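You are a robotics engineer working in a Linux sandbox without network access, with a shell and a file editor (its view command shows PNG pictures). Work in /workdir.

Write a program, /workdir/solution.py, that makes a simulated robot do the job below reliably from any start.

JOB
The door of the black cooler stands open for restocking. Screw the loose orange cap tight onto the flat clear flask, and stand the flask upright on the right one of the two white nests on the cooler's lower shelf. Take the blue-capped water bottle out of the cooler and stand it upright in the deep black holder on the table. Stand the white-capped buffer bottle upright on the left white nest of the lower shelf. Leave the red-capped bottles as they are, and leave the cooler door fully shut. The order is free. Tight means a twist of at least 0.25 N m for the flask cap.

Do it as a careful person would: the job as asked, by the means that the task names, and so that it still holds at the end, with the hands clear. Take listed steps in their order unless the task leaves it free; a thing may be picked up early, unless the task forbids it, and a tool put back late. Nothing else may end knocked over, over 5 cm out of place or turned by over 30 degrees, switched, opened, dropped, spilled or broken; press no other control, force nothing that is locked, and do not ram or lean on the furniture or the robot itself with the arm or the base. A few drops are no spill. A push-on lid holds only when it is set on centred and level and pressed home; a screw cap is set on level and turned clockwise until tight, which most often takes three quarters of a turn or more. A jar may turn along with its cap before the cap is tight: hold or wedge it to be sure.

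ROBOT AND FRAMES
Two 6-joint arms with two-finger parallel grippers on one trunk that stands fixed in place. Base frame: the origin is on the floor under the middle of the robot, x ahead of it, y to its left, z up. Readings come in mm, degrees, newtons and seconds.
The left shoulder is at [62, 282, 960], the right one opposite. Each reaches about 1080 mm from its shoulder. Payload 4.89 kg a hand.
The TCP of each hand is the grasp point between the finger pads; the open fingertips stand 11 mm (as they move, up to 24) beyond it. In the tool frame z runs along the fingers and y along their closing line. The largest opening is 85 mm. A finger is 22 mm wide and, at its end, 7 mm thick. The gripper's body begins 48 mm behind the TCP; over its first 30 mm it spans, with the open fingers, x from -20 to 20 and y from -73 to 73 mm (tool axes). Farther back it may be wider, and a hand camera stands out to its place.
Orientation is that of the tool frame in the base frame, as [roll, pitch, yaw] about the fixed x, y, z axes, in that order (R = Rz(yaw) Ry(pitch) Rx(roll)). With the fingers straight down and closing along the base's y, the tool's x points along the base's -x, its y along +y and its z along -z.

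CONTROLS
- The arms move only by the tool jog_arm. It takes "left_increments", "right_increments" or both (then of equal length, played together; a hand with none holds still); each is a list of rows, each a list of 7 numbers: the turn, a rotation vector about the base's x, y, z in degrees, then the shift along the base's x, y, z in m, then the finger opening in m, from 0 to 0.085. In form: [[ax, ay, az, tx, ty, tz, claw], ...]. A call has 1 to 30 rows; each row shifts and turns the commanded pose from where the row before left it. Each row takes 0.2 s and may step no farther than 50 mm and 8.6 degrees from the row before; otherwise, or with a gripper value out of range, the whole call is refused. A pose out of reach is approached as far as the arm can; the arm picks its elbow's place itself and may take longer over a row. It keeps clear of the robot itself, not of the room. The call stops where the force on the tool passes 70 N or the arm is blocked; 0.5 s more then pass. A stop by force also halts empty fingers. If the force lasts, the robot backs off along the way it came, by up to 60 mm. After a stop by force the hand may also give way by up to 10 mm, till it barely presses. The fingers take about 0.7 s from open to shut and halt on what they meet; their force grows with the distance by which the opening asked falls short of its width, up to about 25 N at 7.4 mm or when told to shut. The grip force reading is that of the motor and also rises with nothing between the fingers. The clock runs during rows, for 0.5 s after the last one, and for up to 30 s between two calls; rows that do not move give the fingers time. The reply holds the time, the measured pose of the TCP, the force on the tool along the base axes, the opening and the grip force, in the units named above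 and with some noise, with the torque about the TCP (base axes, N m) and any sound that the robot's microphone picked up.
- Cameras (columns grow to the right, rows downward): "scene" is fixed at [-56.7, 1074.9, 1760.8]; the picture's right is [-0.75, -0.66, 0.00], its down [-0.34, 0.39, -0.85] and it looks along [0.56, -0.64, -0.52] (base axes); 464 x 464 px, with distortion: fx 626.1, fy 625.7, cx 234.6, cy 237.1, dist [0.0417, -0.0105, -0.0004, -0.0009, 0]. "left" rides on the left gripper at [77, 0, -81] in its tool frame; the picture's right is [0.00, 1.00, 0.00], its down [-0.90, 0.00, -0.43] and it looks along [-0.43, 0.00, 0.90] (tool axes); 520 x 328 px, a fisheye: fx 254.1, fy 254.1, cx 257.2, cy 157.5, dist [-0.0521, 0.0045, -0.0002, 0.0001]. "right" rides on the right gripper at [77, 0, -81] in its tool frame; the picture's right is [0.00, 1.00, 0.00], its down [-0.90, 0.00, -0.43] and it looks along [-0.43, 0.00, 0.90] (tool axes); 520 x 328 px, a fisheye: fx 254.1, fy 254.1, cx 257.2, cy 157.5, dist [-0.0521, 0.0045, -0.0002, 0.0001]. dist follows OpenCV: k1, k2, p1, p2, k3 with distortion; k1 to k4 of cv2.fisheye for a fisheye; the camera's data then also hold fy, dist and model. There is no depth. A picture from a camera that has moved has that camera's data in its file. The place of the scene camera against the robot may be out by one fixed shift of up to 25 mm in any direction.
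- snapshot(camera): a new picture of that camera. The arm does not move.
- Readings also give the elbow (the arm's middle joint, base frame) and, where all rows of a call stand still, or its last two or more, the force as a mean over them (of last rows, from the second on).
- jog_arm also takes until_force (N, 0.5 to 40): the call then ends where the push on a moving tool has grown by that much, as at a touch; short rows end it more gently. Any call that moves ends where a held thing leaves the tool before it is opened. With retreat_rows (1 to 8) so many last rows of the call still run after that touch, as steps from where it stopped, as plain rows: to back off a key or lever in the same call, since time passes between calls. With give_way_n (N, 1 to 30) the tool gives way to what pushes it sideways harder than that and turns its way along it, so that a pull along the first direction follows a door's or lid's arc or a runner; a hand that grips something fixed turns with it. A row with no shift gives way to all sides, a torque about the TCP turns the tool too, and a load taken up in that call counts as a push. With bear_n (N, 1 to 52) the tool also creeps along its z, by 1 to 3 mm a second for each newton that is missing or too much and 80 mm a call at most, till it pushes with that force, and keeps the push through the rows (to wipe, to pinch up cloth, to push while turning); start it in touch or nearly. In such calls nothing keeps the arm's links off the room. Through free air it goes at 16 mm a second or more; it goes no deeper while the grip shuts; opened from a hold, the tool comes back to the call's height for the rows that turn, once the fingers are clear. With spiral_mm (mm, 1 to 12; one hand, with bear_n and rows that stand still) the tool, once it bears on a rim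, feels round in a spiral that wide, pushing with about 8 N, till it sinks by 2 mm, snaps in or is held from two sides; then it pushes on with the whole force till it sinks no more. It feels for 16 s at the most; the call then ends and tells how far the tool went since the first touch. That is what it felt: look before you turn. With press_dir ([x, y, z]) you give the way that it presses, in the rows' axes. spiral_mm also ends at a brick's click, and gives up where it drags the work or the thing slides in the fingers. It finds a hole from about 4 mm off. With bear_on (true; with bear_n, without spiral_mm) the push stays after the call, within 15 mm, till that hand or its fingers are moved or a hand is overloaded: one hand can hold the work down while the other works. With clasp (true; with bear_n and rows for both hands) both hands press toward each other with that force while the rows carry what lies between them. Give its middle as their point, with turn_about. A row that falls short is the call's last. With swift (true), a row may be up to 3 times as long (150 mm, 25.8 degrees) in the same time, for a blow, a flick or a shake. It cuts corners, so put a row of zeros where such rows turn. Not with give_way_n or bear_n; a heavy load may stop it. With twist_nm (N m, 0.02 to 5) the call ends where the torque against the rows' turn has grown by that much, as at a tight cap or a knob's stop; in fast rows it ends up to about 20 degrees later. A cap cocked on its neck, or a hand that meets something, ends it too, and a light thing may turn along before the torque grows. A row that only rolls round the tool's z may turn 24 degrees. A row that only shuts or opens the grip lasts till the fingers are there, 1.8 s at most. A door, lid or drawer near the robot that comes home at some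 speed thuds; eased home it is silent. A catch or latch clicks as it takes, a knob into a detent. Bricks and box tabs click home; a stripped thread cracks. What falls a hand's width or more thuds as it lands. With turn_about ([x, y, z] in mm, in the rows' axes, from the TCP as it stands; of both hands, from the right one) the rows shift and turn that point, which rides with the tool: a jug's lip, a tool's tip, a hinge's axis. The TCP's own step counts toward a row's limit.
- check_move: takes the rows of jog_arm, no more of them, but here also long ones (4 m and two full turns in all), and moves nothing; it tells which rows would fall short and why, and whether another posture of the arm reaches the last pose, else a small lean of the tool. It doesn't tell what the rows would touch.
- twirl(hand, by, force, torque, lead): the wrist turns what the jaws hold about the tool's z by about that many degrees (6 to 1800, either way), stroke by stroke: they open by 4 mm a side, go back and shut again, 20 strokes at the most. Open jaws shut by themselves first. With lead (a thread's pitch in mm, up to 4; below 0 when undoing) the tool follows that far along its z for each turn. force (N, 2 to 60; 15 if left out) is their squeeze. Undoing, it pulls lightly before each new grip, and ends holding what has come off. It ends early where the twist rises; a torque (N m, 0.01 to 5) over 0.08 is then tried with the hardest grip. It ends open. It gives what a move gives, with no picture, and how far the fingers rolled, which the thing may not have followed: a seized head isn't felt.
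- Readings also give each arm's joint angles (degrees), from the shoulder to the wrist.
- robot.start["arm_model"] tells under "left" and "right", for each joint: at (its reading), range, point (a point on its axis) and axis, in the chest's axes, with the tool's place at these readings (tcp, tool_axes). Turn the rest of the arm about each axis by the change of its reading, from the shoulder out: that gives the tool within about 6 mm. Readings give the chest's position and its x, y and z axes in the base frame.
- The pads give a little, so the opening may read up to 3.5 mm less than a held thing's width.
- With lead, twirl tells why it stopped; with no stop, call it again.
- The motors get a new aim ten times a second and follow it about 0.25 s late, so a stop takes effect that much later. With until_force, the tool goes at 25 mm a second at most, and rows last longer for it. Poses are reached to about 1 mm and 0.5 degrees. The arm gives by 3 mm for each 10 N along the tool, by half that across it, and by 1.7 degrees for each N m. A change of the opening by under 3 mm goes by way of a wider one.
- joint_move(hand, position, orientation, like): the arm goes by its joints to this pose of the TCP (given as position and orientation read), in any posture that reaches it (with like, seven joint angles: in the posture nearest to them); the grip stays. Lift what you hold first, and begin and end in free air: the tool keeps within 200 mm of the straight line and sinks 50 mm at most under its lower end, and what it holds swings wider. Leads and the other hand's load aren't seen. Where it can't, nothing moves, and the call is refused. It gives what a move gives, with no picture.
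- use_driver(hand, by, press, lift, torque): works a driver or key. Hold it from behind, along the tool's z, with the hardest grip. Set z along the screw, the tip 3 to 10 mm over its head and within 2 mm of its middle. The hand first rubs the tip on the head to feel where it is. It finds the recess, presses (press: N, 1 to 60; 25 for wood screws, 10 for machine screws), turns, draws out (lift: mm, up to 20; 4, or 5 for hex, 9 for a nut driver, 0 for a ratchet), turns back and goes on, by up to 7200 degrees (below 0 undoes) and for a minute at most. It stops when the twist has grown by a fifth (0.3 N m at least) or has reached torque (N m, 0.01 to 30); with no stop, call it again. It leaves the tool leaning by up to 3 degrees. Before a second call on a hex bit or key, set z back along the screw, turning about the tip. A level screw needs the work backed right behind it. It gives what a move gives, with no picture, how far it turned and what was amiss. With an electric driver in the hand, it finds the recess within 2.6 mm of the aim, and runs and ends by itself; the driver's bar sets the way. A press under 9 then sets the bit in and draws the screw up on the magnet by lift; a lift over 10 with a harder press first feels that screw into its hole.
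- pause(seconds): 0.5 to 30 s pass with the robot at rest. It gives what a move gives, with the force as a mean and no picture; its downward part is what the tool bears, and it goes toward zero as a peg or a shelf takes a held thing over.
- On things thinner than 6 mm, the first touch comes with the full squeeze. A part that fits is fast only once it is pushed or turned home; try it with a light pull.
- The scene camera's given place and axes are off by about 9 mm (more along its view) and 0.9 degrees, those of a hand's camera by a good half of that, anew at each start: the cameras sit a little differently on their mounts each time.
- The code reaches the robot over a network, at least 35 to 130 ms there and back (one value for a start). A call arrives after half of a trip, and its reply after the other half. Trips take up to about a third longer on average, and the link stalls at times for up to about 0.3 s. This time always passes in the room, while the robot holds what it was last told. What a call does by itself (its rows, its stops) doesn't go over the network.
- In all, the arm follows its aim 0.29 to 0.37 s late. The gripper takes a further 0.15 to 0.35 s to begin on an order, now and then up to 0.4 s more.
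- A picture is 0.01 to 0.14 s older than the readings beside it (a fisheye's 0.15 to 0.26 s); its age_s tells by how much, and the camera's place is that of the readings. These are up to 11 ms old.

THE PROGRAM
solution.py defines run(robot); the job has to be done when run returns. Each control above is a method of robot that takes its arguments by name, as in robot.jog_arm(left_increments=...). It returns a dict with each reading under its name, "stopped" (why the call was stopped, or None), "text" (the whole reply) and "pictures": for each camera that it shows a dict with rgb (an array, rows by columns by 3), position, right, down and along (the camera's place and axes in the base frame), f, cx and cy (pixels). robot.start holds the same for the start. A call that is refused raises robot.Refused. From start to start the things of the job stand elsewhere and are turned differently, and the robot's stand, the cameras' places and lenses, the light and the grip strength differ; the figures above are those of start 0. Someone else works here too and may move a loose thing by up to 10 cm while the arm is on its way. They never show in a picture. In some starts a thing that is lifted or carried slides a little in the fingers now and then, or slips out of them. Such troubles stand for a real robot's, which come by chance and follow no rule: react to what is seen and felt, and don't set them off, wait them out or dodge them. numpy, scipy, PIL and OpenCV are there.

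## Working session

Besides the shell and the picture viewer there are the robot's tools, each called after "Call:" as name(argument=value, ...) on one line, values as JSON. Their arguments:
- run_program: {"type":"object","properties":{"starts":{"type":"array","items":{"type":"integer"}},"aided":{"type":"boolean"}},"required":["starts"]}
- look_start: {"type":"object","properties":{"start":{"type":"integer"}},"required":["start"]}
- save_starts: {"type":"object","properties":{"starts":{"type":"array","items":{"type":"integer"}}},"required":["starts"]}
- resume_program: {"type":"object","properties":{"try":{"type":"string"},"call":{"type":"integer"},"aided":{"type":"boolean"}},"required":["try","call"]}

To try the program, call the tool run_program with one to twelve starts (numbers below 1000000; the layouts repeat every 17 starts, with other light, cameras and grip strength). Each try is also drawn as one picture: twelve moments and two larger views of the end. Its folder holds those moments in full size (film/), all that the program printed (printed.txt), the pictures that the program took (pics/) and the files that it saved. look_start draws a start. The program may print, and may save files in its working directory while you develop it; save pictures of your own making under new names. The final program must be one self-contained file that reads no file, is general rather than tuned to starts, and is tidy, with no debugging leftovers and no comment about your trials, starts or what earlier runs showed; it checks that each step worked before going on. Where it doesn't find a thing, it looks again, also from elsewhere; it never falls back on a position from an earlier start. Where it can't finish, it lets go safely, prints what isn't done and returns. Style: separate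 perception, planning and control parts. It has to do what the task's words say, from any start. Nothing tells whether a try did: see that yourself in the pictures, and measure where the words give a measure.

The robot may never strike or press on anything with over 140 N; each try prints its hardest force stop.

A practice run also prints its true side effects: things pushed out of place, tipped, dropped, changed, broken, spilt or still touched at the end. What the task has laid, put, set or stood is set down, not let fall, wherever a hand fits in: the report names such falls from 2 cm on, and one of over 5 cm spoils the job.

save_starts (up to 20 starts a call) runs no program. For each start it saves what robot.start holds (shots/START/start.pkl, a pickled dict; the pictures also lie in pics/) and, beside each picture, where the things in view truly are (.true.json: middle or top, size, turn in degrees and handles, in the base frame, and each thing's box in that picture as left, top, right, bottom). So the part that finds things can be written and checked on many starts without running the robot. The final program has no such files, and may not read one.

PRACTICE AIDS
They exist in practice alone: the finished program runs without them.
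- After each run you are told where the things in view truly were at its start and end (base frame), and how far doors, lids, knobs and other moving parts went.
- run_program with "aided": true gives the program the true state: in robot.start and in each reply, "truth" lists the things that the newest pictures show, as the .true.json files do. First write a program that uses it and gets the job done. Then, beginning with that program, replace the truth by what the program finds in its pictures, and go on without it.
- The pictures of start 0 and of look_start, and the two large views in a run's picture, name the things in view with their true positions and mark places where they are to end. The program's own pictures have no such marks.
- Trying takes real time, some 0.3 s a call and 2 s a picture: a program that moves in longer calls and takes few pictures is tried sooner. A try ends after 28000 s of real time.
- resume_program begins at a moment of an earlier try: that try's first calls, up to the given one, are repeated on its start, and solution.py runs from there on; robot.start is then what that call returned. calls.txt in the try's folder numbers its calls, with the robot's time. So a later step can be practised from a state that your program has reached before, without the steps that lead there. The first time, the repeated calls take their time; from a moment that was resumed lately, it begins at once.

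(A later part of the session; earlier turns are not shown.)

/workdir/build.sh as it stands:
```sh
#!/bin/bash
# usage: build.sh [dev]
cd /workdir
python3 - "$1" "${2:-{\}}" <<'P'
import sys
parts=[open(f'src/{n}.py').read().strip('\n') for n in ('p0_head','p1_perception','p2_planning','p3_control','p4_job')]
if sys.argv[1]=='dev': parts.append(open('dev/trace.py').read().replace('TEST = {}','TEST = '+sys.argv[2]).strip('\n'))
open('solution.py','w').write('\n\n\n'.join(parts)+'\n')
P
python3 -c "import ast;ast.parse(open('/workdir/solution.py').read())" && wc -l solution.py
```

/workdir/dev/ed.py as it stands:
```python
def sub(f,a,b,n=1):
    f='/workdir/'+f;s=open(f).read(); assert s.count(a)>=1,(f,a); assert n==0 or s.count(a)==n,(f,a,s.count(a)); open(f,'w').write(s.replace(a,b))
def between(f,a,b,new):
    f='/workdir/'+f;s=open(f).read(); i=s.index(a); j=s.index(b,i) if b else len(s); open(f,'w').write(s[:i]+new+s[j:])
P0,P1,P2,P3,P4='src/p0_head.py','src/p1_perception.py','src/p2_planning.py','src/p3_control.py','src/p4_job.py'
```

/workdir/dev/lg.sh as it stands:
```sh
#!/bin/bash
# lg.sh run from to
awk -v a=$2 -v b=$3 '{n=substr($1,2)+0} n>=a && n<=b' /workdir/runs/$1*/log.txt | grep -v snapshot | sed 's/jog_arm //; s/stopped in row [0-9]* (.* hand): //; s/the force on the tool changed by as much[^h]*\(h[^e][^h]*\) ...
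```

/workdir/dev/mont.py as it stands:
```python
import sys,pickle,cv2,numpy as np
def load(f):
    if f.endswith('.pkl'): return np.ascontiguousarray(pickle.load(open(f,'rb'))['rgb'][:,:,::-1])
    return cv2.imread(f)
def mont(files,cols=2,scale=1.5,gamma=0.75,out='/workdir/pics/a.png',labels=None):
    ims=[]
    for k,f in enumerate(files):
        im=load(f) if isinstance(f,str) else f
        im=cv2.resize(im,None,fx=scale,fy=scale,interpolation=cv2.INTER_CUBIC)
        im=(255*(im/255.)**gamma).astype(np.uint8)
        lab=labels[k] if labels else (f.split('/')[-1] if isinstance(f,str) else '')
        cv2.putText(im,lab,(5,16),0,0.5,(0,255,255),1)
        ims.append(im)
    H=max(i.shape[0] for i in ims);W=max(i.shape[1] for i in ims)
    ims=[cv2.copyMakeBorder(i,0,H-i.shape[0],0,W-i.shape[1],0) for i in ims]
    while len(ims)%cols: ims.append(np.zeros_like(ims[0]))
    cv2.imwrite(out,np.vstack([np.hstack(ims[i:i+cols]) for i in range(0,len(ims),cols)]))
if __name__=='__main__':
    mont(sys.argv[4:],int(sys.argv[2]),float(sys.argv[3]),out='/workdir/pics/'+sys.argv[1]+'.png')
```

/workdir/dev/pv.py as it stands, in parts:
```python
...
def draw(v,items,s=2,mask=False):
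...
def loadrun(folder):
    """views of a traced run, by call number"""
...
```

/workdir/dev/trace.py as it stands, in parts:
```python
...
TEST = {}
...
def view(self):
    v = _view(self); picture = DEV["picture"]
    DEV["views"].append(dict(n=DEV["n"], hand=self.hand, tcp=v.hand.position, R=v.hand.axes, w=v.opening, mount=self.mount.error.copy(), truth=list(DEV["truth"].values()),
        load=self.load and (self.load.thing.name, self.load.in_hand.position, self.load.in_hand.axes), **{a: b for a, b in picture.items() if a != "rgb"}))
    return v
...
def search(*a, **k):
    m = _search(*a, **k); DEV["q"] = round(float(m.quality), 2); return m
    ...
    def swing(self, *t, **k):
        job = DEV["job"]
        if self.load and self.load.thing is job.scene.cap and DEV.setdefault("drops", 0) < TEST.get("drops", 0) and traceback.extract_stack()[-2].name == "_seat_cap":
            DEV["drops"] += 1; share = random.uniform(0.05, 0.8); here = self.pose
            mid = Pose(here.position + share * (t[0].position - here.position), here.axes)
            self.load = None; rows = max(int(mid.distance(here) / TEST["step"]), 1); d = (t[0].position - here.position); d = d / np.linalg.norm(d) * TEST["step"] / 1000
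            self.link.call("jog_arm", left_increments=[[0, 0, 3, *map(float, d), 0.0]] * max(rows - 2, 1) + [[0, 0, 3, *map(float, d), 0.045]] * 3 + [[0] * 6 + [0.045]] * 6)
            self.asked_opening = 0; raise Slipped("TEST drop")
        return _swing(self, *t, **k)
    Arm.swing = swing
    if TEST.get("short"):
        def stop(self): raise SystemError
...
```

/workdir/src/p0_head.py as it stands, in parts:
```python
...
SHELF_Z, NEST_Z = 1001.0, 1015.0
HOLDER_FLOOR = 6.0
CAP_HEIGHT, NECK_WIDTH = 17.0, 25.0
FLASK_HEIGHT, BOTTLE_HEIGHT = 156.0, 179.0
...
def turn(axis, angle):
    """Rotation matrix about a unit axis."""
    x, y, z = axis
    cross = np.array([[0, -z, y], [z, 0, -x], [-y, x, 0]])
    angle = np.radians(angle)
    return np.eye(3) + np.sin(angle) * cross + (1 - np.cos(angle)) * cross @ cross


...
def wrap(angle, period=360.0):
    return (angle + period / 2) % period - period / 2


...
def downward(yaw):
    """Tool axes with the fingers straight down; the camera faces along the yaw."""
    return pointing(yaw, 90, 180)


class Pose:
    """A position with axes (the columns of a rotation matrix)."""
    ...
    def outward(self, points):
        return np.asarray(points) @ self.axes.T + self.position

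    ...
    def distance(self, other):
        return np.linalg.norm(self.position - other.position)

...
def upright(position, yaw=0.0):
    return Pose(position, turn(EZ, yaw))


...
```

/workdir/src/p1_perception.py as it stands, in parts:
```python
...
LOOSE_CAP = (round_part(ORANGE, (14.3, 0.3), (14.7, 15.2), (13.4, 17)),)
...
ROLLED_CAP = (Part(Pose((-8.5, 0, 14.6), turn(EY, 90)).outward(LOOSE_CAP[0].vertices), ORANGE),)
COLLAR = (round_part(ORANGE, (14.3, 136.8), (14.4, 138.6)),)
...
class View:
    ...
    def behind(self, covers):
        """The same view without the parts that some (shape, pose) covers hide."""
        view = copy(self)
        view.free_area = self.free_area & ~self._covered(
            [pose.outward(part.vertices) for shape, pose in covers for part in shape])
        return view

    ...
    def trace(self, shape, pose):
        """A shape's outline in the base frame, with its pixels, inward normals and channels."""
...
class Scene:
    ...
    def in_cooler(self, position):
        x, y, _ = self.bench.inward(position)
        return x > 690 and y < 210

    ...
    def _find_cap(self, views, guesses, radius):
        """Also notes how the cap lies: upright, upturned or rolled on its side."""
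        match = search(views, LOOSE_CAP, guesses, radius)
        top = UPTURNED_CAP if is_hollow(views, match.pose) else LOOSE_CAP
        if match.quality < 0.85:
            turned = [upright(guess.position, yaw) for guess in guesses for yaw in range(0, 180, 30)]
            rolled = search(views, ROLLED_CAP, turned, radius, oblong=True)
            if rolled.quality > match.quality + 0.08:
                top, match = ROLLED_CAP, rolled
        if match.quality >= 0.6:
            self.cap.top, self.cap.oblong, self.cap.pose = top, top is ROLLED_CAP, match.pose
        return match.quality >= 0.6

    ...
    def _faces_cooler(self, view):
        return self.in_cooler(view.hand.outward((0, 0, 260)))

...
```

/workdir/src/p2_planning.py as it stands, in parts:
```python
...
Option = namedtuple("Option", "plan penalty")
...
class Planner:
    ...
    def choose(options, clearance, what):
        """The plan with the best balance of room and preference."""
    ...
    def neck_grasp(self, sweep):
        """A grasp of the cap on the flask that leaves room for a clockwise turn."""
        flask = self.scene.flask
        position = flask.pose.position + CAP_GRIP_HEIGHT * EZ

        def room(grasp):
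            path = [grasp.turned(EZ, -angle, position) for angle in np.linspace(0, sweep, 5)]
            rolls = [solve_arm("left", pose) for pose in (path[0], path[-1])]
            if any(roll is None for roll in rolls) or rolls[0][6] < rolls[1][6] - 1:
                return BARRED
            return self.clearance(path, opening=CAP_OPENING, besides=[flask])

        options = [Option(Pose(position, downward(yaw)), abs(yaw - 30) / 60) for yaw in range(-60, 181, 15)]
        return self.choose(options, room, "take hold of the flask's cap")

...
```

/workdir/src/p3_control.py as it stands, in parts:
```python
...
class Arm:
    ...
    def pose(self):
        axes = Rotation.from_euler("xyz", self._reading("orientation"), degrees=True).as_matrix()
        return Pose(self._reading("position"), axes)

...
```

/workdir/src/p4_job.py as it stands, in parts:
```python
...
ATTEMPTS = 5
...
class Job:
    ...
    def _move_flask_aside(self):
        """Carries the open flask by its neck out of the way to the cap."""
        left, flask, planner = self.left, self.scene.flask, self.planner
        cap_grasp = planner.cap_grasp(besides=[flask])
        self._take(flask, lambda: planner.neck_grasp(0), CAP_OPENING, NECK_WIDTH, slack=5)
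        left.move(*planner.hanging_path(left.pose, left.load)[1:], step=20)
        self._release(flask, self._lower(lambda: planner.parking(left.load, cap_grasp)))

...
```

```bash
cd /workdir/dev; ./lg.sh 033_start3 30 62 | cut -c1-150; echo; ./lg.sh 033_start5 46 70 | cut -c1-150; cat > t17.py <<'E'
from pv import *
ims=[]
for r,n,p in (('033_start3',30,(885.2,295,-22)),('033_start5',87,(1019.1,395.9,27))):
    V,sc=loadrun(r);ims.append(draw(V[n],[(ROLLED_CAP,upright((*p[:2],800),p[2]))],s=1.5))
cv2.imwrite('/workdir/pics/a.png',np.hstack(ims))
E
python3 t17.py
```

```text
[30 64s] CAP rolled [885.2 295.  800. ] -22 0.94 true None None None
[30 64s]    find orange cap True q 0.94 guesses 90 err None
[31 69s] _travel l [889.0, 316.5, 1029.9] w 46.5 F [-0.1, 0.1, 1.0] T [0.02, 0.02, -0.02] 
[32 69s]    find orange cap False q 0.04 guesses 1 err None
[32 69s]    find orange cap False q 0.05 guesses 64 err None
[33 74s] _travel l [637.5, 530.5, 1150.4] w 46.5 F [0.7, 0.0, 0.0] T [-0.01, -0.03, -0.03] 
[34 74s]    find orange cap False q 0.1 guesses 90 err None
[35 80s] _travel l [758.5, 569.7, 1090.2] w 46.5 F [1.1, 0.7, -1.1] T [0.02, 0.02, 0.0] 
[36 80s]    find orange cap True q 0.9 guesses 90 err None
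[37 88s] _travel l [841.5, 415.2, 1029.6] w 46.5 F [-0.5, 0.7, -0.5] T [-0.01, -0.04, 0.01] 
[38 88s]    find flask True q 0.96 guesses 1 err [-1.2 -0.6  0.  -0.3]
[38 88s]    find orange cap False q 0.05 guesses 1 err None
[38 88s]    find orange cap False q 0.19 guesses 25 err None
[38 88s]    find black holder True q 0.68 guesses 1 err [-0.6 -0.   0.  -0. ]
[39 90s] _take l [841.4, 416.5, 995.4] w 46.5 F [0.0, -0.5, 0.4] T [0.01, 0.02, 0.0] 
[40 90s]    find flask True q 0.95 guesses 1 err [-1.  -0.6  0.   0.2]
[40 90s]    find orange cap False q 0.05 guesses 1 err None
[40 90s]    find orange cap False q 0.1 guesses 25 err None
[40 90s]    find black holder True q 0.6 guesses 1 err [-1.2 -0.3  0.   0.1]
[41 93s] _take {'until_force': 8} l [841.6, 415.8, 958.8] w 46.5 F [0.1, 0.1, -0.1] T [0.0, 0.0, -0.02] 
[42 95s] _take l [841.6, 415.8, 958.9] w 24.4 F [0.2, 0.4, 0.1] T [0.0, -0.08, -0.03] 
[43 102s] _move_flask_aside l [516.2, 437.5, 1168.3] w 24.4 F [0.5, 0.9, -0.7] T [0.02, -0.01, 0.01] 
[44 103s] _move_flask_aside l [498.9, 429.6, 1168.3] w 24.4 F [0.2, 0.5, -1.2] T [-0.01, 0.01, 0.0] 
[45 103s]     in_hand flask change [0. 0. 0.] tilt 0.1 err [-0.4 -1.4 -0.6] true tilt 0 yaw err 0.2
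[46 112s] _travel l [500.9, 429.0, 1171.7] w 24.4 F [0.5, -0.5, -1.1] T [0.01, -0.01, -0.01] 
[47 114s] clear_hand l [657.7, 499.5, 1170.3] w 24.4 F [-0.8, 0.4, -0.2] T [0.0, -0.02, 0.01] 
[48 121s] clear_hand {'until_force': 3} l [736.6, 458.1, 1149.3] w 24.4 F [0.2, 1.1, -0.3] T [0.01, -0.04, 0.01] 
[49 128s] clear_hand {'until_force': 3} l [814.4, 416.3, 1128.3] w 24.4 F [-0.1, 0.3, 0.5] T [0.02, -0.03, -0.03] 
[50 135s] clear_hand {'until_force': 3} l [863.4, 389.3, 1082.5] w 24.4 F [0.4, 0.3, -0.4] T [0.01, 0.01, 0.02] 
[51 142s] clear_hand {'until_force': 3} l [864.1, 389.8, 992.1] w 24.4 F [-0.5, 0.3, -0.5] T [0.0, 0.02, 0.01] 
[52 145s] clear_hand {'until_force': 3} l [863.9, 389.8, 958.7] w 24.4 F [-0.5, 1.2, 0.1] T [0.01, 0.04, 0.01] TOUCH he 
[53 147s] _release l [863.9, 389.8, 958.5] w 85.2 F [0.2, -0.5, 0.2] T [0.03, 0.01, 0.01] 
[54 148s] _release l [863.7, 388.9, 994.6] w 85.2 F [-0.1, 0.7, -0.2] T [-0.05, -0.01, -0.04] 
[55 148s]    find flask True q 0.94 guesses 1 err [-0.7 -0.1  0.   0.1]
[56 150s] _release l [864.3, 390.4, 1030.2] w 85.2 F [-0.3, 0.0, -0.2] T [0.03, 0.01, 0.0] 
[57 152s] _take l [864.3, 390.4, 1030.2] w 46.3 F [0.7, -0.1, 0.3] T [-0.03, -0.01, -0.01] 
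[58 159s] _travel l [864.6, 390.2, 1029.9] w 46.3 F [-0.4, -0.1, -0.4] T [0.01, 0.0, 0.0] 
[59 159s]    find flask True q 0.94 guesses 1 err [-1.  -0.1  0.   0.7]
[59 159s]    find orange cap False q 0.04 guesses 1 err None
[59 159s]    find orange cap False q 0.35 guesses 25 err None
[59 159s]    find black holder True q 0.65 guesses 1 err [-0.2  0.2  0.  -0.1]
[60 161s] _take l [861.9, 389.8, 995.0] w 46.3 F [0.2, -0.2, 0.1] T [0.02, -0.02, 0.0] 
[61 161s]    find flask True q 0.91 guesses 1 err [-0.9 -0.4  0.   0.7]
[61 161s]    find orange cap False q 0.04 guesses 1 err None
[61 161s]    find orange cap False q 0.34 guesses 25 err None
[61 161s]    find black holder True q 0.62 guesses 1 err [-1.1 -0.5  0.  -0.2]
[62 164s] _take {'until_force': 8} l [864.6, 389.0, 958.3] w 46.3 F [-0.6, -0.7, -0.2] T [-0.02, 0.02, -0.02] 

[46 105s]     in_hand orange cap change [0. 0. 0.] tilt 0.3 err [-0.   0.1  0.2] true tilt 179 yaw err 11.0
[46 105s]    find buffer bottle True q 0.84 guesses 1 err [ 0.6 -0.3  0.   0. ]
[46 105s]    find black holder True q 0.72 guesses 1 err [ 1.8 -0.7  0.  -0. ]
[47 112s] _lower {'until_force': 6} l [656.5, 529.4, 887.5] w 28.3 F [0.2, 0.5, -0.1] T [0.0, -0.03, 0.0] 
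[48 112s]     in_hand orange cap change [0. 0. 0.] tilt 0.2 err [0.3 0.4 0. ] true tilt 180 yaw err 11.1
[48 112s]    find black holder True q 0.63 guesses 1 err [ 0.3 -0.7  0.  -0.3]
[49 114s] _lower l [653.7, 530.4, 887.0] w 28.3 F [-0.6, 0.4, -0.6] T [0.0, -0.01, 0.03] 
[50 119s] _lower {'until_force': 3} l [654.1, 529.9, 827.0] w 28.3 F [0.1, -0.5, 1.3] T [-0.04, 0.01, 0.02] TOUCH he 
[51 120s] _right_cap l [654.1, 529.9, 827.0] w 46.6 F [-0.4, -0.6, 0.0] T [-0.01, 0.0, 0.02] 
[52 124s] _right_cap l [670.6, 530.9, 827.6] w 46.6 F [1.0, -0.4, 1.0] T [-0.02, 0.02, 0.0] 
[53 126s] _right_cap l [670.6, 531.0, 827.7] w 28.1 F [0.0, -1.0, -0.5] T [0.02, 0.0, 0.0] 
[54 130s] _right_cap l [651.0, 528.2, 839.8] w 28.1 F [-0.1, 0.6, -0.3] T [-0.01, 0.0, 0.01] 
[55 132s] _right_cap {'until_force': 2} l [650.9, 529.3, 828.0] w 28.1 F [0.3, -0.4, 1.0] T [0.0, -0.02, 0.03] TOUCH he c
[56 134s] _right_cap l [650.9, 529.3, 828.1] w 46.3 F [0.2, 0.2, 1.2] T [0.01, 0.0, 0.02] 
[56 134s] MOVED _right_cap orange cap [669. 529. 815.] -> [665. 529. 814.] yaw -89.0 tilt 90 hand [651. 529. 828.]
[57 137s] _right_cap l [681.9, 529.5, 826.8] w 46.3 F [-1.0, 0.2, -0.6] T [-0.01, 0.0, 0.03] 
[58 139s] _right_cap l [682.0, 529.6, 826.8] w 28.3 F [1.1, 0.4, -0.2] T [-0.05, 0.03, 0.02] 
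[59 143s] _right_cap l [660.8, 529.5, 839.3] w 28.3 F [0.2, 0.3, 0.0] T [0.0, 0.0, -0.02] 
[60 145s] _right_cap {'until_force': 2} l [660.8, 529.8, 828.9] w 28.3 F [1.3, 0.1, 0.7] T [0.01, -0.01, -0.03] TOUCH he c
[61 147s] _release l [660.8, 529.8, 828.9] w 85.0 F [0.2, 0.8, -0.6] T [0.01, 0.01, -0.02] 
[62 149s] _release l [614.8, 528.4, 881.1] w 85.0 F [-0.3, 0.4, 0.9] T [0.0, -0.01, -0.03] 
[63 149s]    find orange cap True q 0.98 guesses 1 err [ 0.7 -1.2  0.   0. ]
[64 151s] _release l [614.0, 531.0, 1029.8] w 85.0 F [-0.1, -0.5, -0.1] T [0.01, 0.01, 0.0] 
[65 153s] _take l [614.0, 531.0, 1029.8] w 45.7 F [-0.4, -0.8, 0.3] T [-0.02, 0.01, -0.03] 
[66 160s] _travel l [667.1, 535.1, 1024.3] w 45.7 F [-0.2, -0.1, 0.3] T [0.01, 0.02, 0.0] 
[67 162s] _travel l [668.7, 528.9, 1030.6] w 45.7 F [0.8, 0.1, -0.7] T [-0.01, 0.01, 0.02] 
[68 162s]    find orange cap True q 0.99 guesses 1 err [ 0.5 -1.1  0.   0. ]
[68 162s]    find buffer bottle True q 0.88 guesses 1 err [0.8 0.  0.  0. ]
[68 162s]    find black holder True q 0.71 guesses 1 err [ 0.3 -0.9  0.  -0.8]
[69 164s] _take l [669.8, 530.0, 897.5] w 45.7 F [0.2, 0.6, 0.1] T [-0.04, 0.02, 0.0] 
[70 164s]    find orange cap True q 0.99 guesses 1 err [ 0.6 -1.   0.   0. ]
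```

View /workdir/pics/a.png

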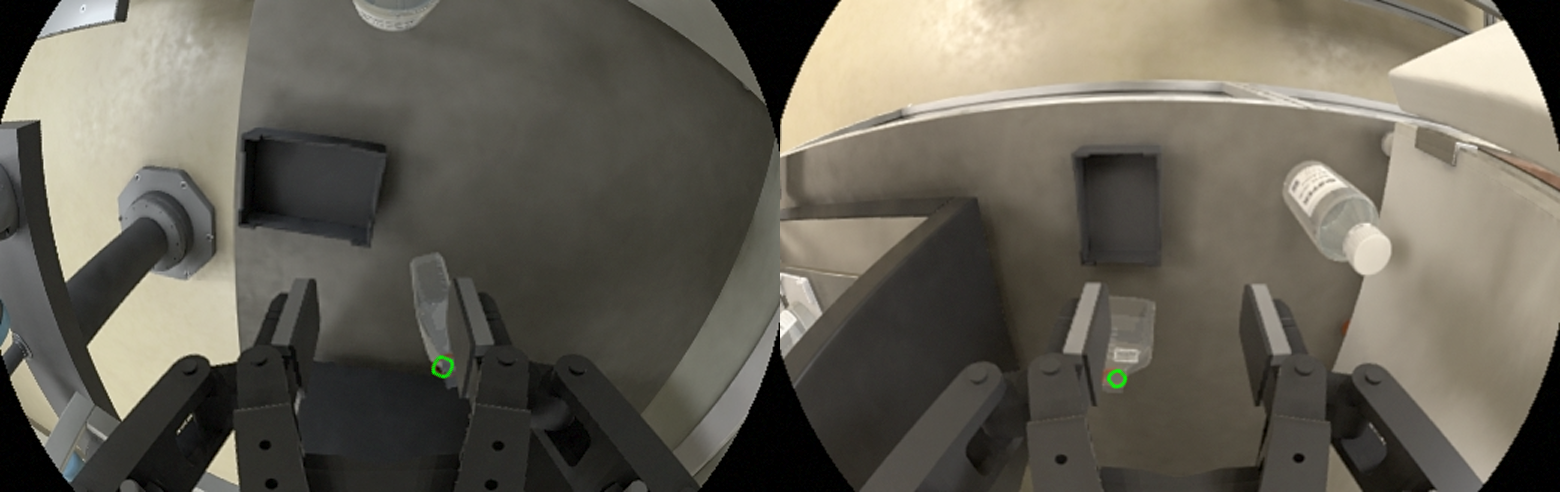

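```bash
cd /workdir/dev; ./lg.sh 033_start3 62 75 | grep -v find | cut -c1-150; python3 - <<'E'
from ed import *
sub(P1,'''        match = search(views, LOOSE_CAP, guesses, radius)
        top =''','''        if self.flask.pose is not None:
            views = [view.behind([(COLLAR, self.flask.pose)]) for view in views]
        match = search(views, LOOSE_CAP, guesses, radius)
        top =''')
sub(P1,'''        return self.in_cooler(view.hand.outward((0, 0, 260)))''','''        ahead = view.hand.outward((0, 0, 260))
        return self.in_cooler(ahead) and ahead[2] > SHELF_Z - 80''')
sub('dev/trace.py','''    if TEST.get("short"):''','''    ATTEMPTS = TEST.get("attempts", ATTEMPTS)
    if TEST.get("short"):''')
E
```

```text
[62 164s] _take {'until_force': 8} l [864.6, 389.0, 958.3] w 46.3 F [-0.6, -0.7, -0.2] T [-0.02, 0.02, -0.02] 
[63 166s] _take l [864.6, 389.4, 959.0] w 11.0 F [0.6, 0.0, 0.6] T [-0.02, -0.01, 0.01] 
[64 168s] _take l [864.6, 389.4, 959.0] w 46.2 F [0.3, 0.6, -0.2] T [0.0, -0.01, -0.02] 
[65 170s] _take l [864.0, 390.0, 1029.3] w 46.2 F [-0.1, -0.5, -0.8] T [0.02, -0.02, 0.02] 
[68 173s] _take l [864.4, 389.7, 994.1] w 46.2 F [0.1, 0.2, 0.0] T [-0.02, 0.0, 0.0] 
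[70 176s] _take {'until_force': 8} l [863.6, 388.6, 959.8] w 46.2 F [-0.2, 0.4, -0.3] T [-0.03, 0.0, -0.03] 
[71 178s] _take l [863.1, 388.2, 960.0] w 11.5 F [-0.8, 0.3, 0.4] T [0.04, 0.02, 0.0] 
[72 180s] _take l [863.1, 388.2, 960.0] w 46.0 F [-0.6, 0.2, 0.2] T [-0.01, 0.05, 0.0] 
[73 182s] _take l [864.7, 388.9, 1030.1] w 46.0 F [-0.6, 0.5, 0.5] T [-0.04, 0.0, -0.01] 
[75 184s] _take l [864.5, 389.1, 994.0] w 46.0 F [-0.6, -0.1, -0.6] T [-0.02, 0.0, -0.01] 
```

```bash
cd /workdir/dev; python3 - <<'E'
from ed import *
sub(P0,'17.0, 25.0','17.0, 11.0')
sub(P2,'''"""A grasp of the cap on the flask that leaves room for a clockwise turn."""''','''"""A grasp of the flask's cap, or across its bare oval neck, with room for a clockwise turn."""''')
sub(P2,'''        options = [Option(Pose(position, downward(yaw)), abs(yaw - 30) / 60) for yaw in range(-60, 181, 15)]
        return self.choose(options, room, "take hold of the flask's cap")''','''        yaws = (flask.pose.yaw, flask.pose.yaw + 180) if flask.top is COLLAR else range(-60, 181, 15)
        options = [Option(Pose(position, downward(yaw)), abs(wrap(yaw - 30)) / 60) for yaw in yaws]
        return self.choose(options, room, "take the flask from above")''')
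sub(P4,'NECK_WIDTH, slack=5)','NECK_WIDTH)')
sub('dev/trace.py','rows = max(int(mid.distance(here) / TEST["step"]), 1)','rows = min(max(int(mid.distance(here) / TEST["step"]), 1), 20)')
sub('dev/trace.py','[0, 0, 3, *map','[0, 0, TEST.get("spin", 3), *map',2)
E
cd ..; ./build.sh dev 'dict(drops=3,step=12,short=1,attempts=3)'
```

```text
1839 solution.py
```

Call:
run_program(starts=[2,6,9,12,15], aided=true)

```text
start 2: the program ran to its end; ended at 164 s after 66 calls; force stops 0; side effects: flask/cap on the floor; picture: runs/034_start2/film.png
truly, at the start (base frame, mm): culture flask middle [883.0, 433.0, 878.0], turned -3.0 degrees; lower right cooler nest top [800.0, -135.0, 1015.0], turned -90.0 degrees; sterile water bottle middle [800.0, 0.0, 1103.0], turned -90.0 degrees; deep plate holder seat top [690.0, 357.0, 806.0], turned -90.0 degrees; buffer bottle middle [739.0, 611.0, 888.0], turned 4.0 degrees; lower left cooler nest top [800.0, 0.0, 1015.0], turned -90.0 degrees; cooler door middle [408.0, -206.0, 1289.0], turned to 65.0 degrees (shut 0.0, open 120.0)
truly, at the end (base frame, mm): culture flask middle [883.0, 433.0, 878.0], turned -3.0 degrees; lower right cooler nest top [800.0, -135.0, 1015.0], turned -90.0 degrees; sterile water bottle middle [800.0, 0.0, 1103.0], turned -90.0 degrees; deep plate holder seat top [690.0, 357.0, 806.0], turned -90.0 degrees; buffer bottle middle [739.0, 611.0, 888.0], turned 4.0 degrees; lower left cooler nest top [800.0, 0.0, 1015.0], turned -90.0 degrees; cooler door middle [408.0, -206.0, 1289.0], turned to 65.0 degrees (shut 0.0, open 120.0); bottle cap middle [739.0, 611.0, 969.0], turned 4.0 degrees; deep plate holder middle [690.0, 357.0, 821.0], turned -90.0 degrees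; medium bottle middle [900.0, 145.0, 1089.0], turned -86.0 degrees; bottle cap middle [900.0, 145.0, 1170.0], turned -86.0 degrees
truly, parts that move: cooler door turns from 0 (shut) to 120 (open) degrees: 65 at the start, 65 to 65 on the way, 65 at the end
[24] THUD _seat_cap
Mishap: TEST drop.
[25] THUD clear_hand
Mishap: the orange cap was not found.
Mishap: the orange cap was not found.
Mishap: the orange cap was not found.
Mishap: the orange cap was not found.
Mishap: the orange cap was not found.
Stopped: the orange cap was not found. Not done: the cap screwed tight, the flask on the right nest, the water bottle in the holder, the buffer bottle on the left nest, the cooler door shut.
calls 66 t 164.4 cpu 37

start 6: the program ran to its end; ended at 191 s after 94 calls; force stops 0; side effects: flask/cap was dropped, not set down; picture: runs/034_start6/film.png
truly, at the start (base frame, mm): culture flask middle [865.0, 456.0, 878.0], turned -152.0 degrees; lower right cooler nest top [800.0, -85.0, 1015.0], turned -90.0 degrees; sterile water bottle middle [802.0, 32.0, 1103.0], turned -10.0 degrees; deep plate holder seat top [690.0, 413.0, 806.0], turned -90.0 degrees; buffer bottle middle [646.0, 661.0, 888.0], turned -40.0 degrees; lower left cooler nest top [800.0, 50.0, 1015.0], turned -90.0 degrees; cooler door middle [408.0, -156.0, 1289.0], turned to 65.0 degrees (shut 0.0, open 120.0)
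truly, at the end (base frame, mm): culture flask middle [865.0, 453.0, 878.0], turned -151.0 degrees; lower right cooler nest top [800.0, -85.0, 1015.0], turned -90.0 degrees; sterile water bottle middle [802.0, 32.0, 1103.0], turned -10.0 degrees; deep plate holder seat top [690.0, 413.0, 806.0], turned -90.0 degrees; buffer bottle middle [646.0, 661.0, 888.0], turned -40.0 degrees; lower left cooler nest top [800.0, 50.0, 1015.0], turned -90.0 degrees; cooler door middle [408.0, -156.0, 1289.0], turned to 65.0 degrees (shut 0.0, open 120.0); flask cap middle [865.0, 453.0, 954.0], turned -79.0 degrees; medium bottle middle [900.0, 195.0, 1089.0], turned -86.0 degrees; deep plate holder middle [690.0, 413.0, 821.0], turned -90.0 degrees; bottle cap middle [900.0, 195.0, 1170.0], turned -86.0 degrees; bottle cap middle [646.0, 661.0, 969.0], turned -40.0 degrees; medium bottle middle [900.0, 195.0, 1409.0], turned -95.0 degrees
truly, parts that move: cooler door turns from 0 (shut) to 120 (open) degrees: 65 at the start, 65 to 65 on the way, 65 at the end
[24] THUD _seat_cap
[24] MOVED _seat_cap orange cap [ 849.  549. 1013.] -> [858. 494. 808.] yaw -83.0 tilt 0 hand [ 862.  478. 1030.]
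Mishap: TEST drop.
[57] THUD _seat_cap
[57] MOVED _seat_cap orange cap [ 750.  538. 1013.] -> [831. 378. 808.] yaw 27.0 tilt 0 hand [ 817.  489. 1030.]
Mishap: TEST drop.
[73] THUD _seat_cap
[73] MOVED _seat_cap orange cap [ 831.  378. 1014.] -> [819. 403. 808.] yaw 14.0 tilt 0 hand [ 850.  420. 1030.]
Mishap: TEST drop.
[82] MOVED _take flask [866. 456. 878.] -> [863. 460. 879.] yaw -151.0 tilt 4 hand [818. 402. 826.]
[84] SLID _lift flask [-69.  28. -52.] -> [-69.  23.   9.] tilt 3 -> 0 z 878.0
SHORT OK
calls 94 t 191.2 cpu 16

start 9: the program ran to its end; ended at 519 s after 162 calls; force stops 0; side effects: none; picture: runs/034_start9/film.png
truly, at the start (base frame, mm): culture flask middle [900.0, 346.0, 878.0], turned -90.0 degrees; lower right cooler nest top [850.0, -135.0, 1015.0], turned -90.0 degrees; sterile water bottle middle [866.0, -1.0, 1103.0], turned -23.0 degrees; deep plate holder seat top [740.0, 386.0, 806.0], turned -90.0 degrees; buffer bottle middle [769.0, 606.0, 888.0], turned 78.0 degrees; lower left cooler nest top [850.0, 0.0, 1015.0], turned -90.0 degrees; cooler door middle [458.0, -206.0, 1289.0], turned to 65.0 degrees (shut 0.0, open 120.0)
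truly, at the end (base frame, mm): culture flask middle [790.0, 488.0, 878.0], turned 1.0 degrees; lower right cooler nest top [850.0, -135.0, 1015.0], turned -90.0 degrees; sterile water bottle middle [866.0, -1.0, 1103.0], turned -23.0 degrees; deep plate holder seat top [740.0, 386.0, 806.0], turned -90.0 degrees; buffer bottle middle [769.0, 606.0, 888.0], turned 78.0 degrees; lower left cooler nest top [850.0, 0.0, 1015.0], turned -90.0 degrees; cooler door middle [458.0, -206.0, 1289.0], turned to 65.0 degrees (shut 0.0, open 120.0); flask cap middle [866.0, 389.0, 808.0], turned -89.0 degrees; bottle cap middle [769.0, 606.0, 969.0], turned 78.0 degrees; deep plate holder middle [740.0, 386.0, 821.0], turned -90.0 degrees; medium bottle middle [950.0, 145.0, 1089.0], turned -86.0 degrees; bottle cap middle [950.0, 145.0, 1170.0], turned -86.0 degrees; bottle cap middle [866.0, -1.0, 1184.0], turned -23.0 degrees; medium bottle middle [950.0, 145.0, 1409.0], turned -95.0 degrees
truly, parts that move: cooler door turns from 0 (shut) to 120 (open) degrees: 65 at the start, 65 to 65 on the way, 65 at the end
[24] THUD _seat_cap
[24] MOVED _seat_cap orange cap [ 899.  499. 1010.] -> [935. 393. 808.] yaw -150.0 tilt 180 hand [ 900.  391. 1031.]
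Mishap: TEST drop.
[28] CAP rolled [929.6 394.4 800. ] 119 0.8 true [935.0, 393.0, 808.0] -150.0 180
[30] CAP upturned [935.  392.6 800. ] 119 0.96 true [935.0, 393.0, 808.0] -150.0 180
[32] CAP upturned [935.  392.3 800. ] 119 0.96 true [935.0, 393.0, 808.0] -150.0 180
[37] in_hand None flask
[39] in_hand None flask
[41] in_hand None flask
[41] CAP upturned [936.6 392.8 800. ] 119 0.91 true [935.0, 393.0, 808.0] -150.0 180
[51] CAP upturned [935.3 392.1 800. ] 119 0.97 true [935.0, 393.0, 808.0] -150.0 180
[53] CAP upturned [934.8 391.6 800. ] 119 0.96 true [935.0, 393.0, 808.0] -150.0 180
[55] CAP upturned [935.  392.3 800. ] 119 0.98 true [935.0, 393.0, 808.0] -150.0 180
Mishap: there is no clear way to turn the cap over.
[72] CAP upturned [868.4 390.  800. ] -180 0.96 true [868.0, 390.0, 808.0] -89.0 180
[76] CAP upturned [868.8 389.8 800. ] -180 0.92 true [868.0, 390.0, 808.0] -89.0 180
[78] CAP upturned [868.6 390.1 800. ] -180 0.97 true [868.0, 390.0, 808.0] -89.0 180
Mishap: there is no clear way to turn the cap over.
[95] CAP upturned [867.5 390.3 800. ] -180 0.96 true [867.0, 390.0, 808.0] -89.0 180
[98] CAP upturned [867.2 390.2 800. ] -180 0.9 true [867.0, 390.0, 808.0] -89.0 180
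[100] CAP upturned [867.2 390.2 800. ] -180 0.97 true [867.0, 390.0, 808.0] -89.0 180
Mishap: there is no clear way to turn the cap over.
[117] CAP upturned [866.3 389.1 800. ] -180 0.98 true [866.0, 389.0, 808.0] -89.0 180
[120] CAP upturned [866.4 388.8 800. ] -180 0.89 true [866.0, 389.0, 808.0] -89.0 180
[122] CAP upturned [866.3 389.2 800. ] -180 0.96 true [866.0, 389.0, 808.0] -89.0 180
Mishap: there is no clear way to turn the cap over.
[139] CAP upturned [874.4 389.1 800. ] -180 0.95 true [873.0, 389.0, 808.0] -89.0 180
[142] CAP upturned [874.1 388.9 800. ] -180 0.95 true [873.0, 389.0, 808.0] -89.0 180
[144] CAP upturned [874. 389. 800.] -180 0.96 true [873.0, 389.0, 808.0] -89.0 180
Mishap: there is no clear way to turn the cap over.
[161] CAP upturned [867.2 388.5 800. ] -180 0.96 true [866.0, 389.0, 808.0] -89.0 180
Stopped: there is no clear way to turn the cap over. Not done: the cap screwed tight, the flask on the right nest, the water bottle in the holder, the buffer bottle on the left nest, the cooler door shut.
calls 162 t 519.0 cpu 86

start 12: the program ran to its end; ended at 175 s after 73 calls; force stops 0; side effects: none; picture: runs/034_start12/film.png
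truly, at the start (base frame, mm): culture flask middle [879.0, 402.0, 878.0], turned -96.0 degrees; lower right cooler nest top [800.0, -135.0, 1015.0], turned -90.0 degrees; sterile water bottle middle [800.0, 0.0, 1103.0], turned -90.0 degrees; deep plate holder seat top [690.0, 359.0, 806.0], turned -90.0 degrees; buffer bottle middle [781.0, 560.0, 888.0], turned 92.0 degrees; lower left cooler nest top [800.0, 0.0, 1015.0], turned -90.0 degrees; cooler door middle [408.0, -206.0, 1289.0], turned to 65.0 degrees (shut 0.0, open 120.0)
truly, at the end (base frame, mm): culture flask middle [879.0, 402.0, 878.0], turned -97.0 degrees; sterile water bottle middle [800.0, 0.0, 1103.0], turned -90.0 degrees; deep plate holder seat top [690.0, 359.0, 806.0], turned -90.0 degrees; buffer bottle middle [781.0, 560.0, 888.0], turned 92.0 degrees; lower left cooler nest top [800.0, 0.0, 1015.0], turned -90.0 degrees; cooler door middle [408.0, -206.0, 1289.0], turned to 65.0 degrees (shut 0.0, open 120.0); bottle cap middle [781.0, 560.0, 969.0], turned 92.0 degrees; deep plate holder middle [690.0, 359.0, 821.0], turned -90.0 degrees; medium bottle middle [900.0, 145.0, 1089.0], turned -86.0 degrees; bottle cap middle [900.0, 145.0, 1170.0], turned -86.0 degrees
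truly, parts that move: cooler door turns from 0 (shut) to 120 (open) degrees: 65 at the start, 65 to 65 on the way, 65 at the end
[24] THUD _seat_cap
[24] MOVED _seat_cap orange cap [ 852.  500. 1013.] -> [857. 474. 808.] yaw -78.0 tilt 0 hand [ 864.  453. 1030.]
Mishap: TEST drop.
[39] THUD _seat_cap
Mishap: TEST drop.
Mishap: the orange cap was not found.
Mishap: the orange cap was not found.
Mishap: the orange cap was not found.
Mishap: the orange cap was not found.
Stopped: the orange cap was not found. Not done: the cap screwed tight, the flask on the right nest, the water bottle in the holder, the buffer bottle on the left nest, the cooler door shut.
calls 73 t 174.7 cpu 33

start 15: the program ran to its end; ended at 330 s after 147 calls; force stops 0; side effects: flask/cap was dropped, not set down; picture: runs/034_start15/film.png
truly, at the start (base frame, mm): culture flask middle [859.0, 373.0, 878.0], turned -1.0 degrees; lower right cooler nest top [800.0, -135.0, 1015.0], turned -90.0 degrees; sterile water bottle middle [832.0, -7.0, 1103.0], turned 175.0 degrees; deep plate holder seat top [690.0, 383.0, 806.0], turned -90.0 degrees; buffer bottle middle [666.0, 635.0, 888.0], turned 85.0 degrees; lower left cooler nest top [800.0, 0.0, 1015.0], turned -90.0 degrees; cooler door middle [408.0, -206.0, 1289.0], turned to 65.0 degrees (shut 0.0, open 120.0)
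truly, at the end (base frame, mm): culture flask middle [860.0, 373.0, 878.0], turned -1.0 degrees; lower right cooler nest top [800.0, -135.0, 1015.0], turned -90.0 degrees; sterile water bottle middle [832.0, -7.0, 1103.0], turned 175.0 degrees; deep plate holder seat top [690.0, 383.0, 806.0], turned -90.0 degrees; buffer bottle middle [666.0, 635.0, 888.0], turned 85.0 degrees; lower left cooler nest top [800.0, 0.0, 1015.0], turned -90.0 degrees; cooler door middle [408.0, -206.0, 1289.0], turned to 65.0 degrees (shut 0.0, open 120.0); flask cap middle [860.0, 373.0, 954.0], turned 179.0 degrees; medium bottle middle [900.0, 145.0, 1089.0], turned -86.0 degrees; bottle cap middle [900.0, 145.0, 1170.0], turned -86.0 degrees; deep plate holder middle [690.0, 383.0, 821.0], turned -90.0 degrees; bottle cap middle [666.0, 635.0, 969.0], turned 85.0 degrees
truly, parts that move: cooler door turns from 0 (shut) to 120 (open) degrees: 65 at the start, 65 to 65 on the way, 65 at the end
[24] THUD _seat_cap
[24] MOVED _seat_cap orange cap [ 849.  501. 1014.] -> [889. 522. 808.] yaw 30.0 tilt 180 hand [ 857.  405. 1030.]
Mishap: TEST drop.
[28] CAP upright [889.2 521.1 800. ] -0 0.99 true [889.0, 522.0, 808.0] 30.0 180
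[30] CAP upturned [889.1 521.6 800. ] -0 0.92 true [889.0, 522.0, 808.0] 30.0 180
[31] CAP upturned [889.  521.5 800. ] -0 0.94 true [889.0, 522.0, 808.0] 30.0 180
[33] CAP upturned [888.7 521.6 800. ] -0 0.94 true [889.0, 522.0, 808.0] 30.0 180
[39] STOP _travel stopped in row 16 (left hand): the held thing left the tool; the commanded pose is now the measured one
[39] THUD _travel
[39] MOVED _travel orange cap [ 888.  522. 1013.] -> [851. 505. 808.] yaw 78.0 tilt 180 hand [ 840.  508. 1033.]
Mishap: the orange cap slipped in the fingers.
[43] CAP upturned [851.2 504.7 800. ] -0 0.99 true [851.0, 505.0, 808.0] 78.0 180
[45] CAP upturned [851.5 505.3 800. ] -0 0.96 true [851.0, 505.0, 808.0] 78.0 180
[47] CAP upturned [851.4 505.2 800. ] -0 0.96 true [851.0, 505.0, 808.0] 78.0 180
[63] MOVED _right_cap orange cap [786. 487. 815.] -> [787. 494. 814.] yaw -119.0 tilt 90 hand [771. 495. 829.]
[65] SLID _right_cap orange cap [-4. -7. 21.] -> [-5. -0. 21.] tilt 90 -> 90 z 815.0
[82] MOVED _seat_cap orange cap [ 789.  484. 1013.] -> [764. 535. 808.] yaw -169.0 tilt 180 hand [ 814.  443. 1029.]
Mishap: TEST drop.
[86] CAP upturned [763.8 534.2 800. ] -0 0.98 true [764.0, 535.0, 808.0] -169.0 180
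[89] CAP upturned [763.6 534.6 800. ] -0 0.97 true [764.0, 535.0, 808.0] -169.0 180
[91] CAP upturned [764. 535. 800.] -0 0.96 true [764.0, 535.0, 808.0] -169.0 180
[126] THUD _seat_cap
[126] MOVED _seat_cap orange cap [ 788.  487. 1012.] -> [798. 471. 808.] yaw 150.0 tilt 0 hand [ 812.  446. 1030.]
Mishap: TEST drop.
SHORT OK
calls 147 t 330.4 cpu 38
```

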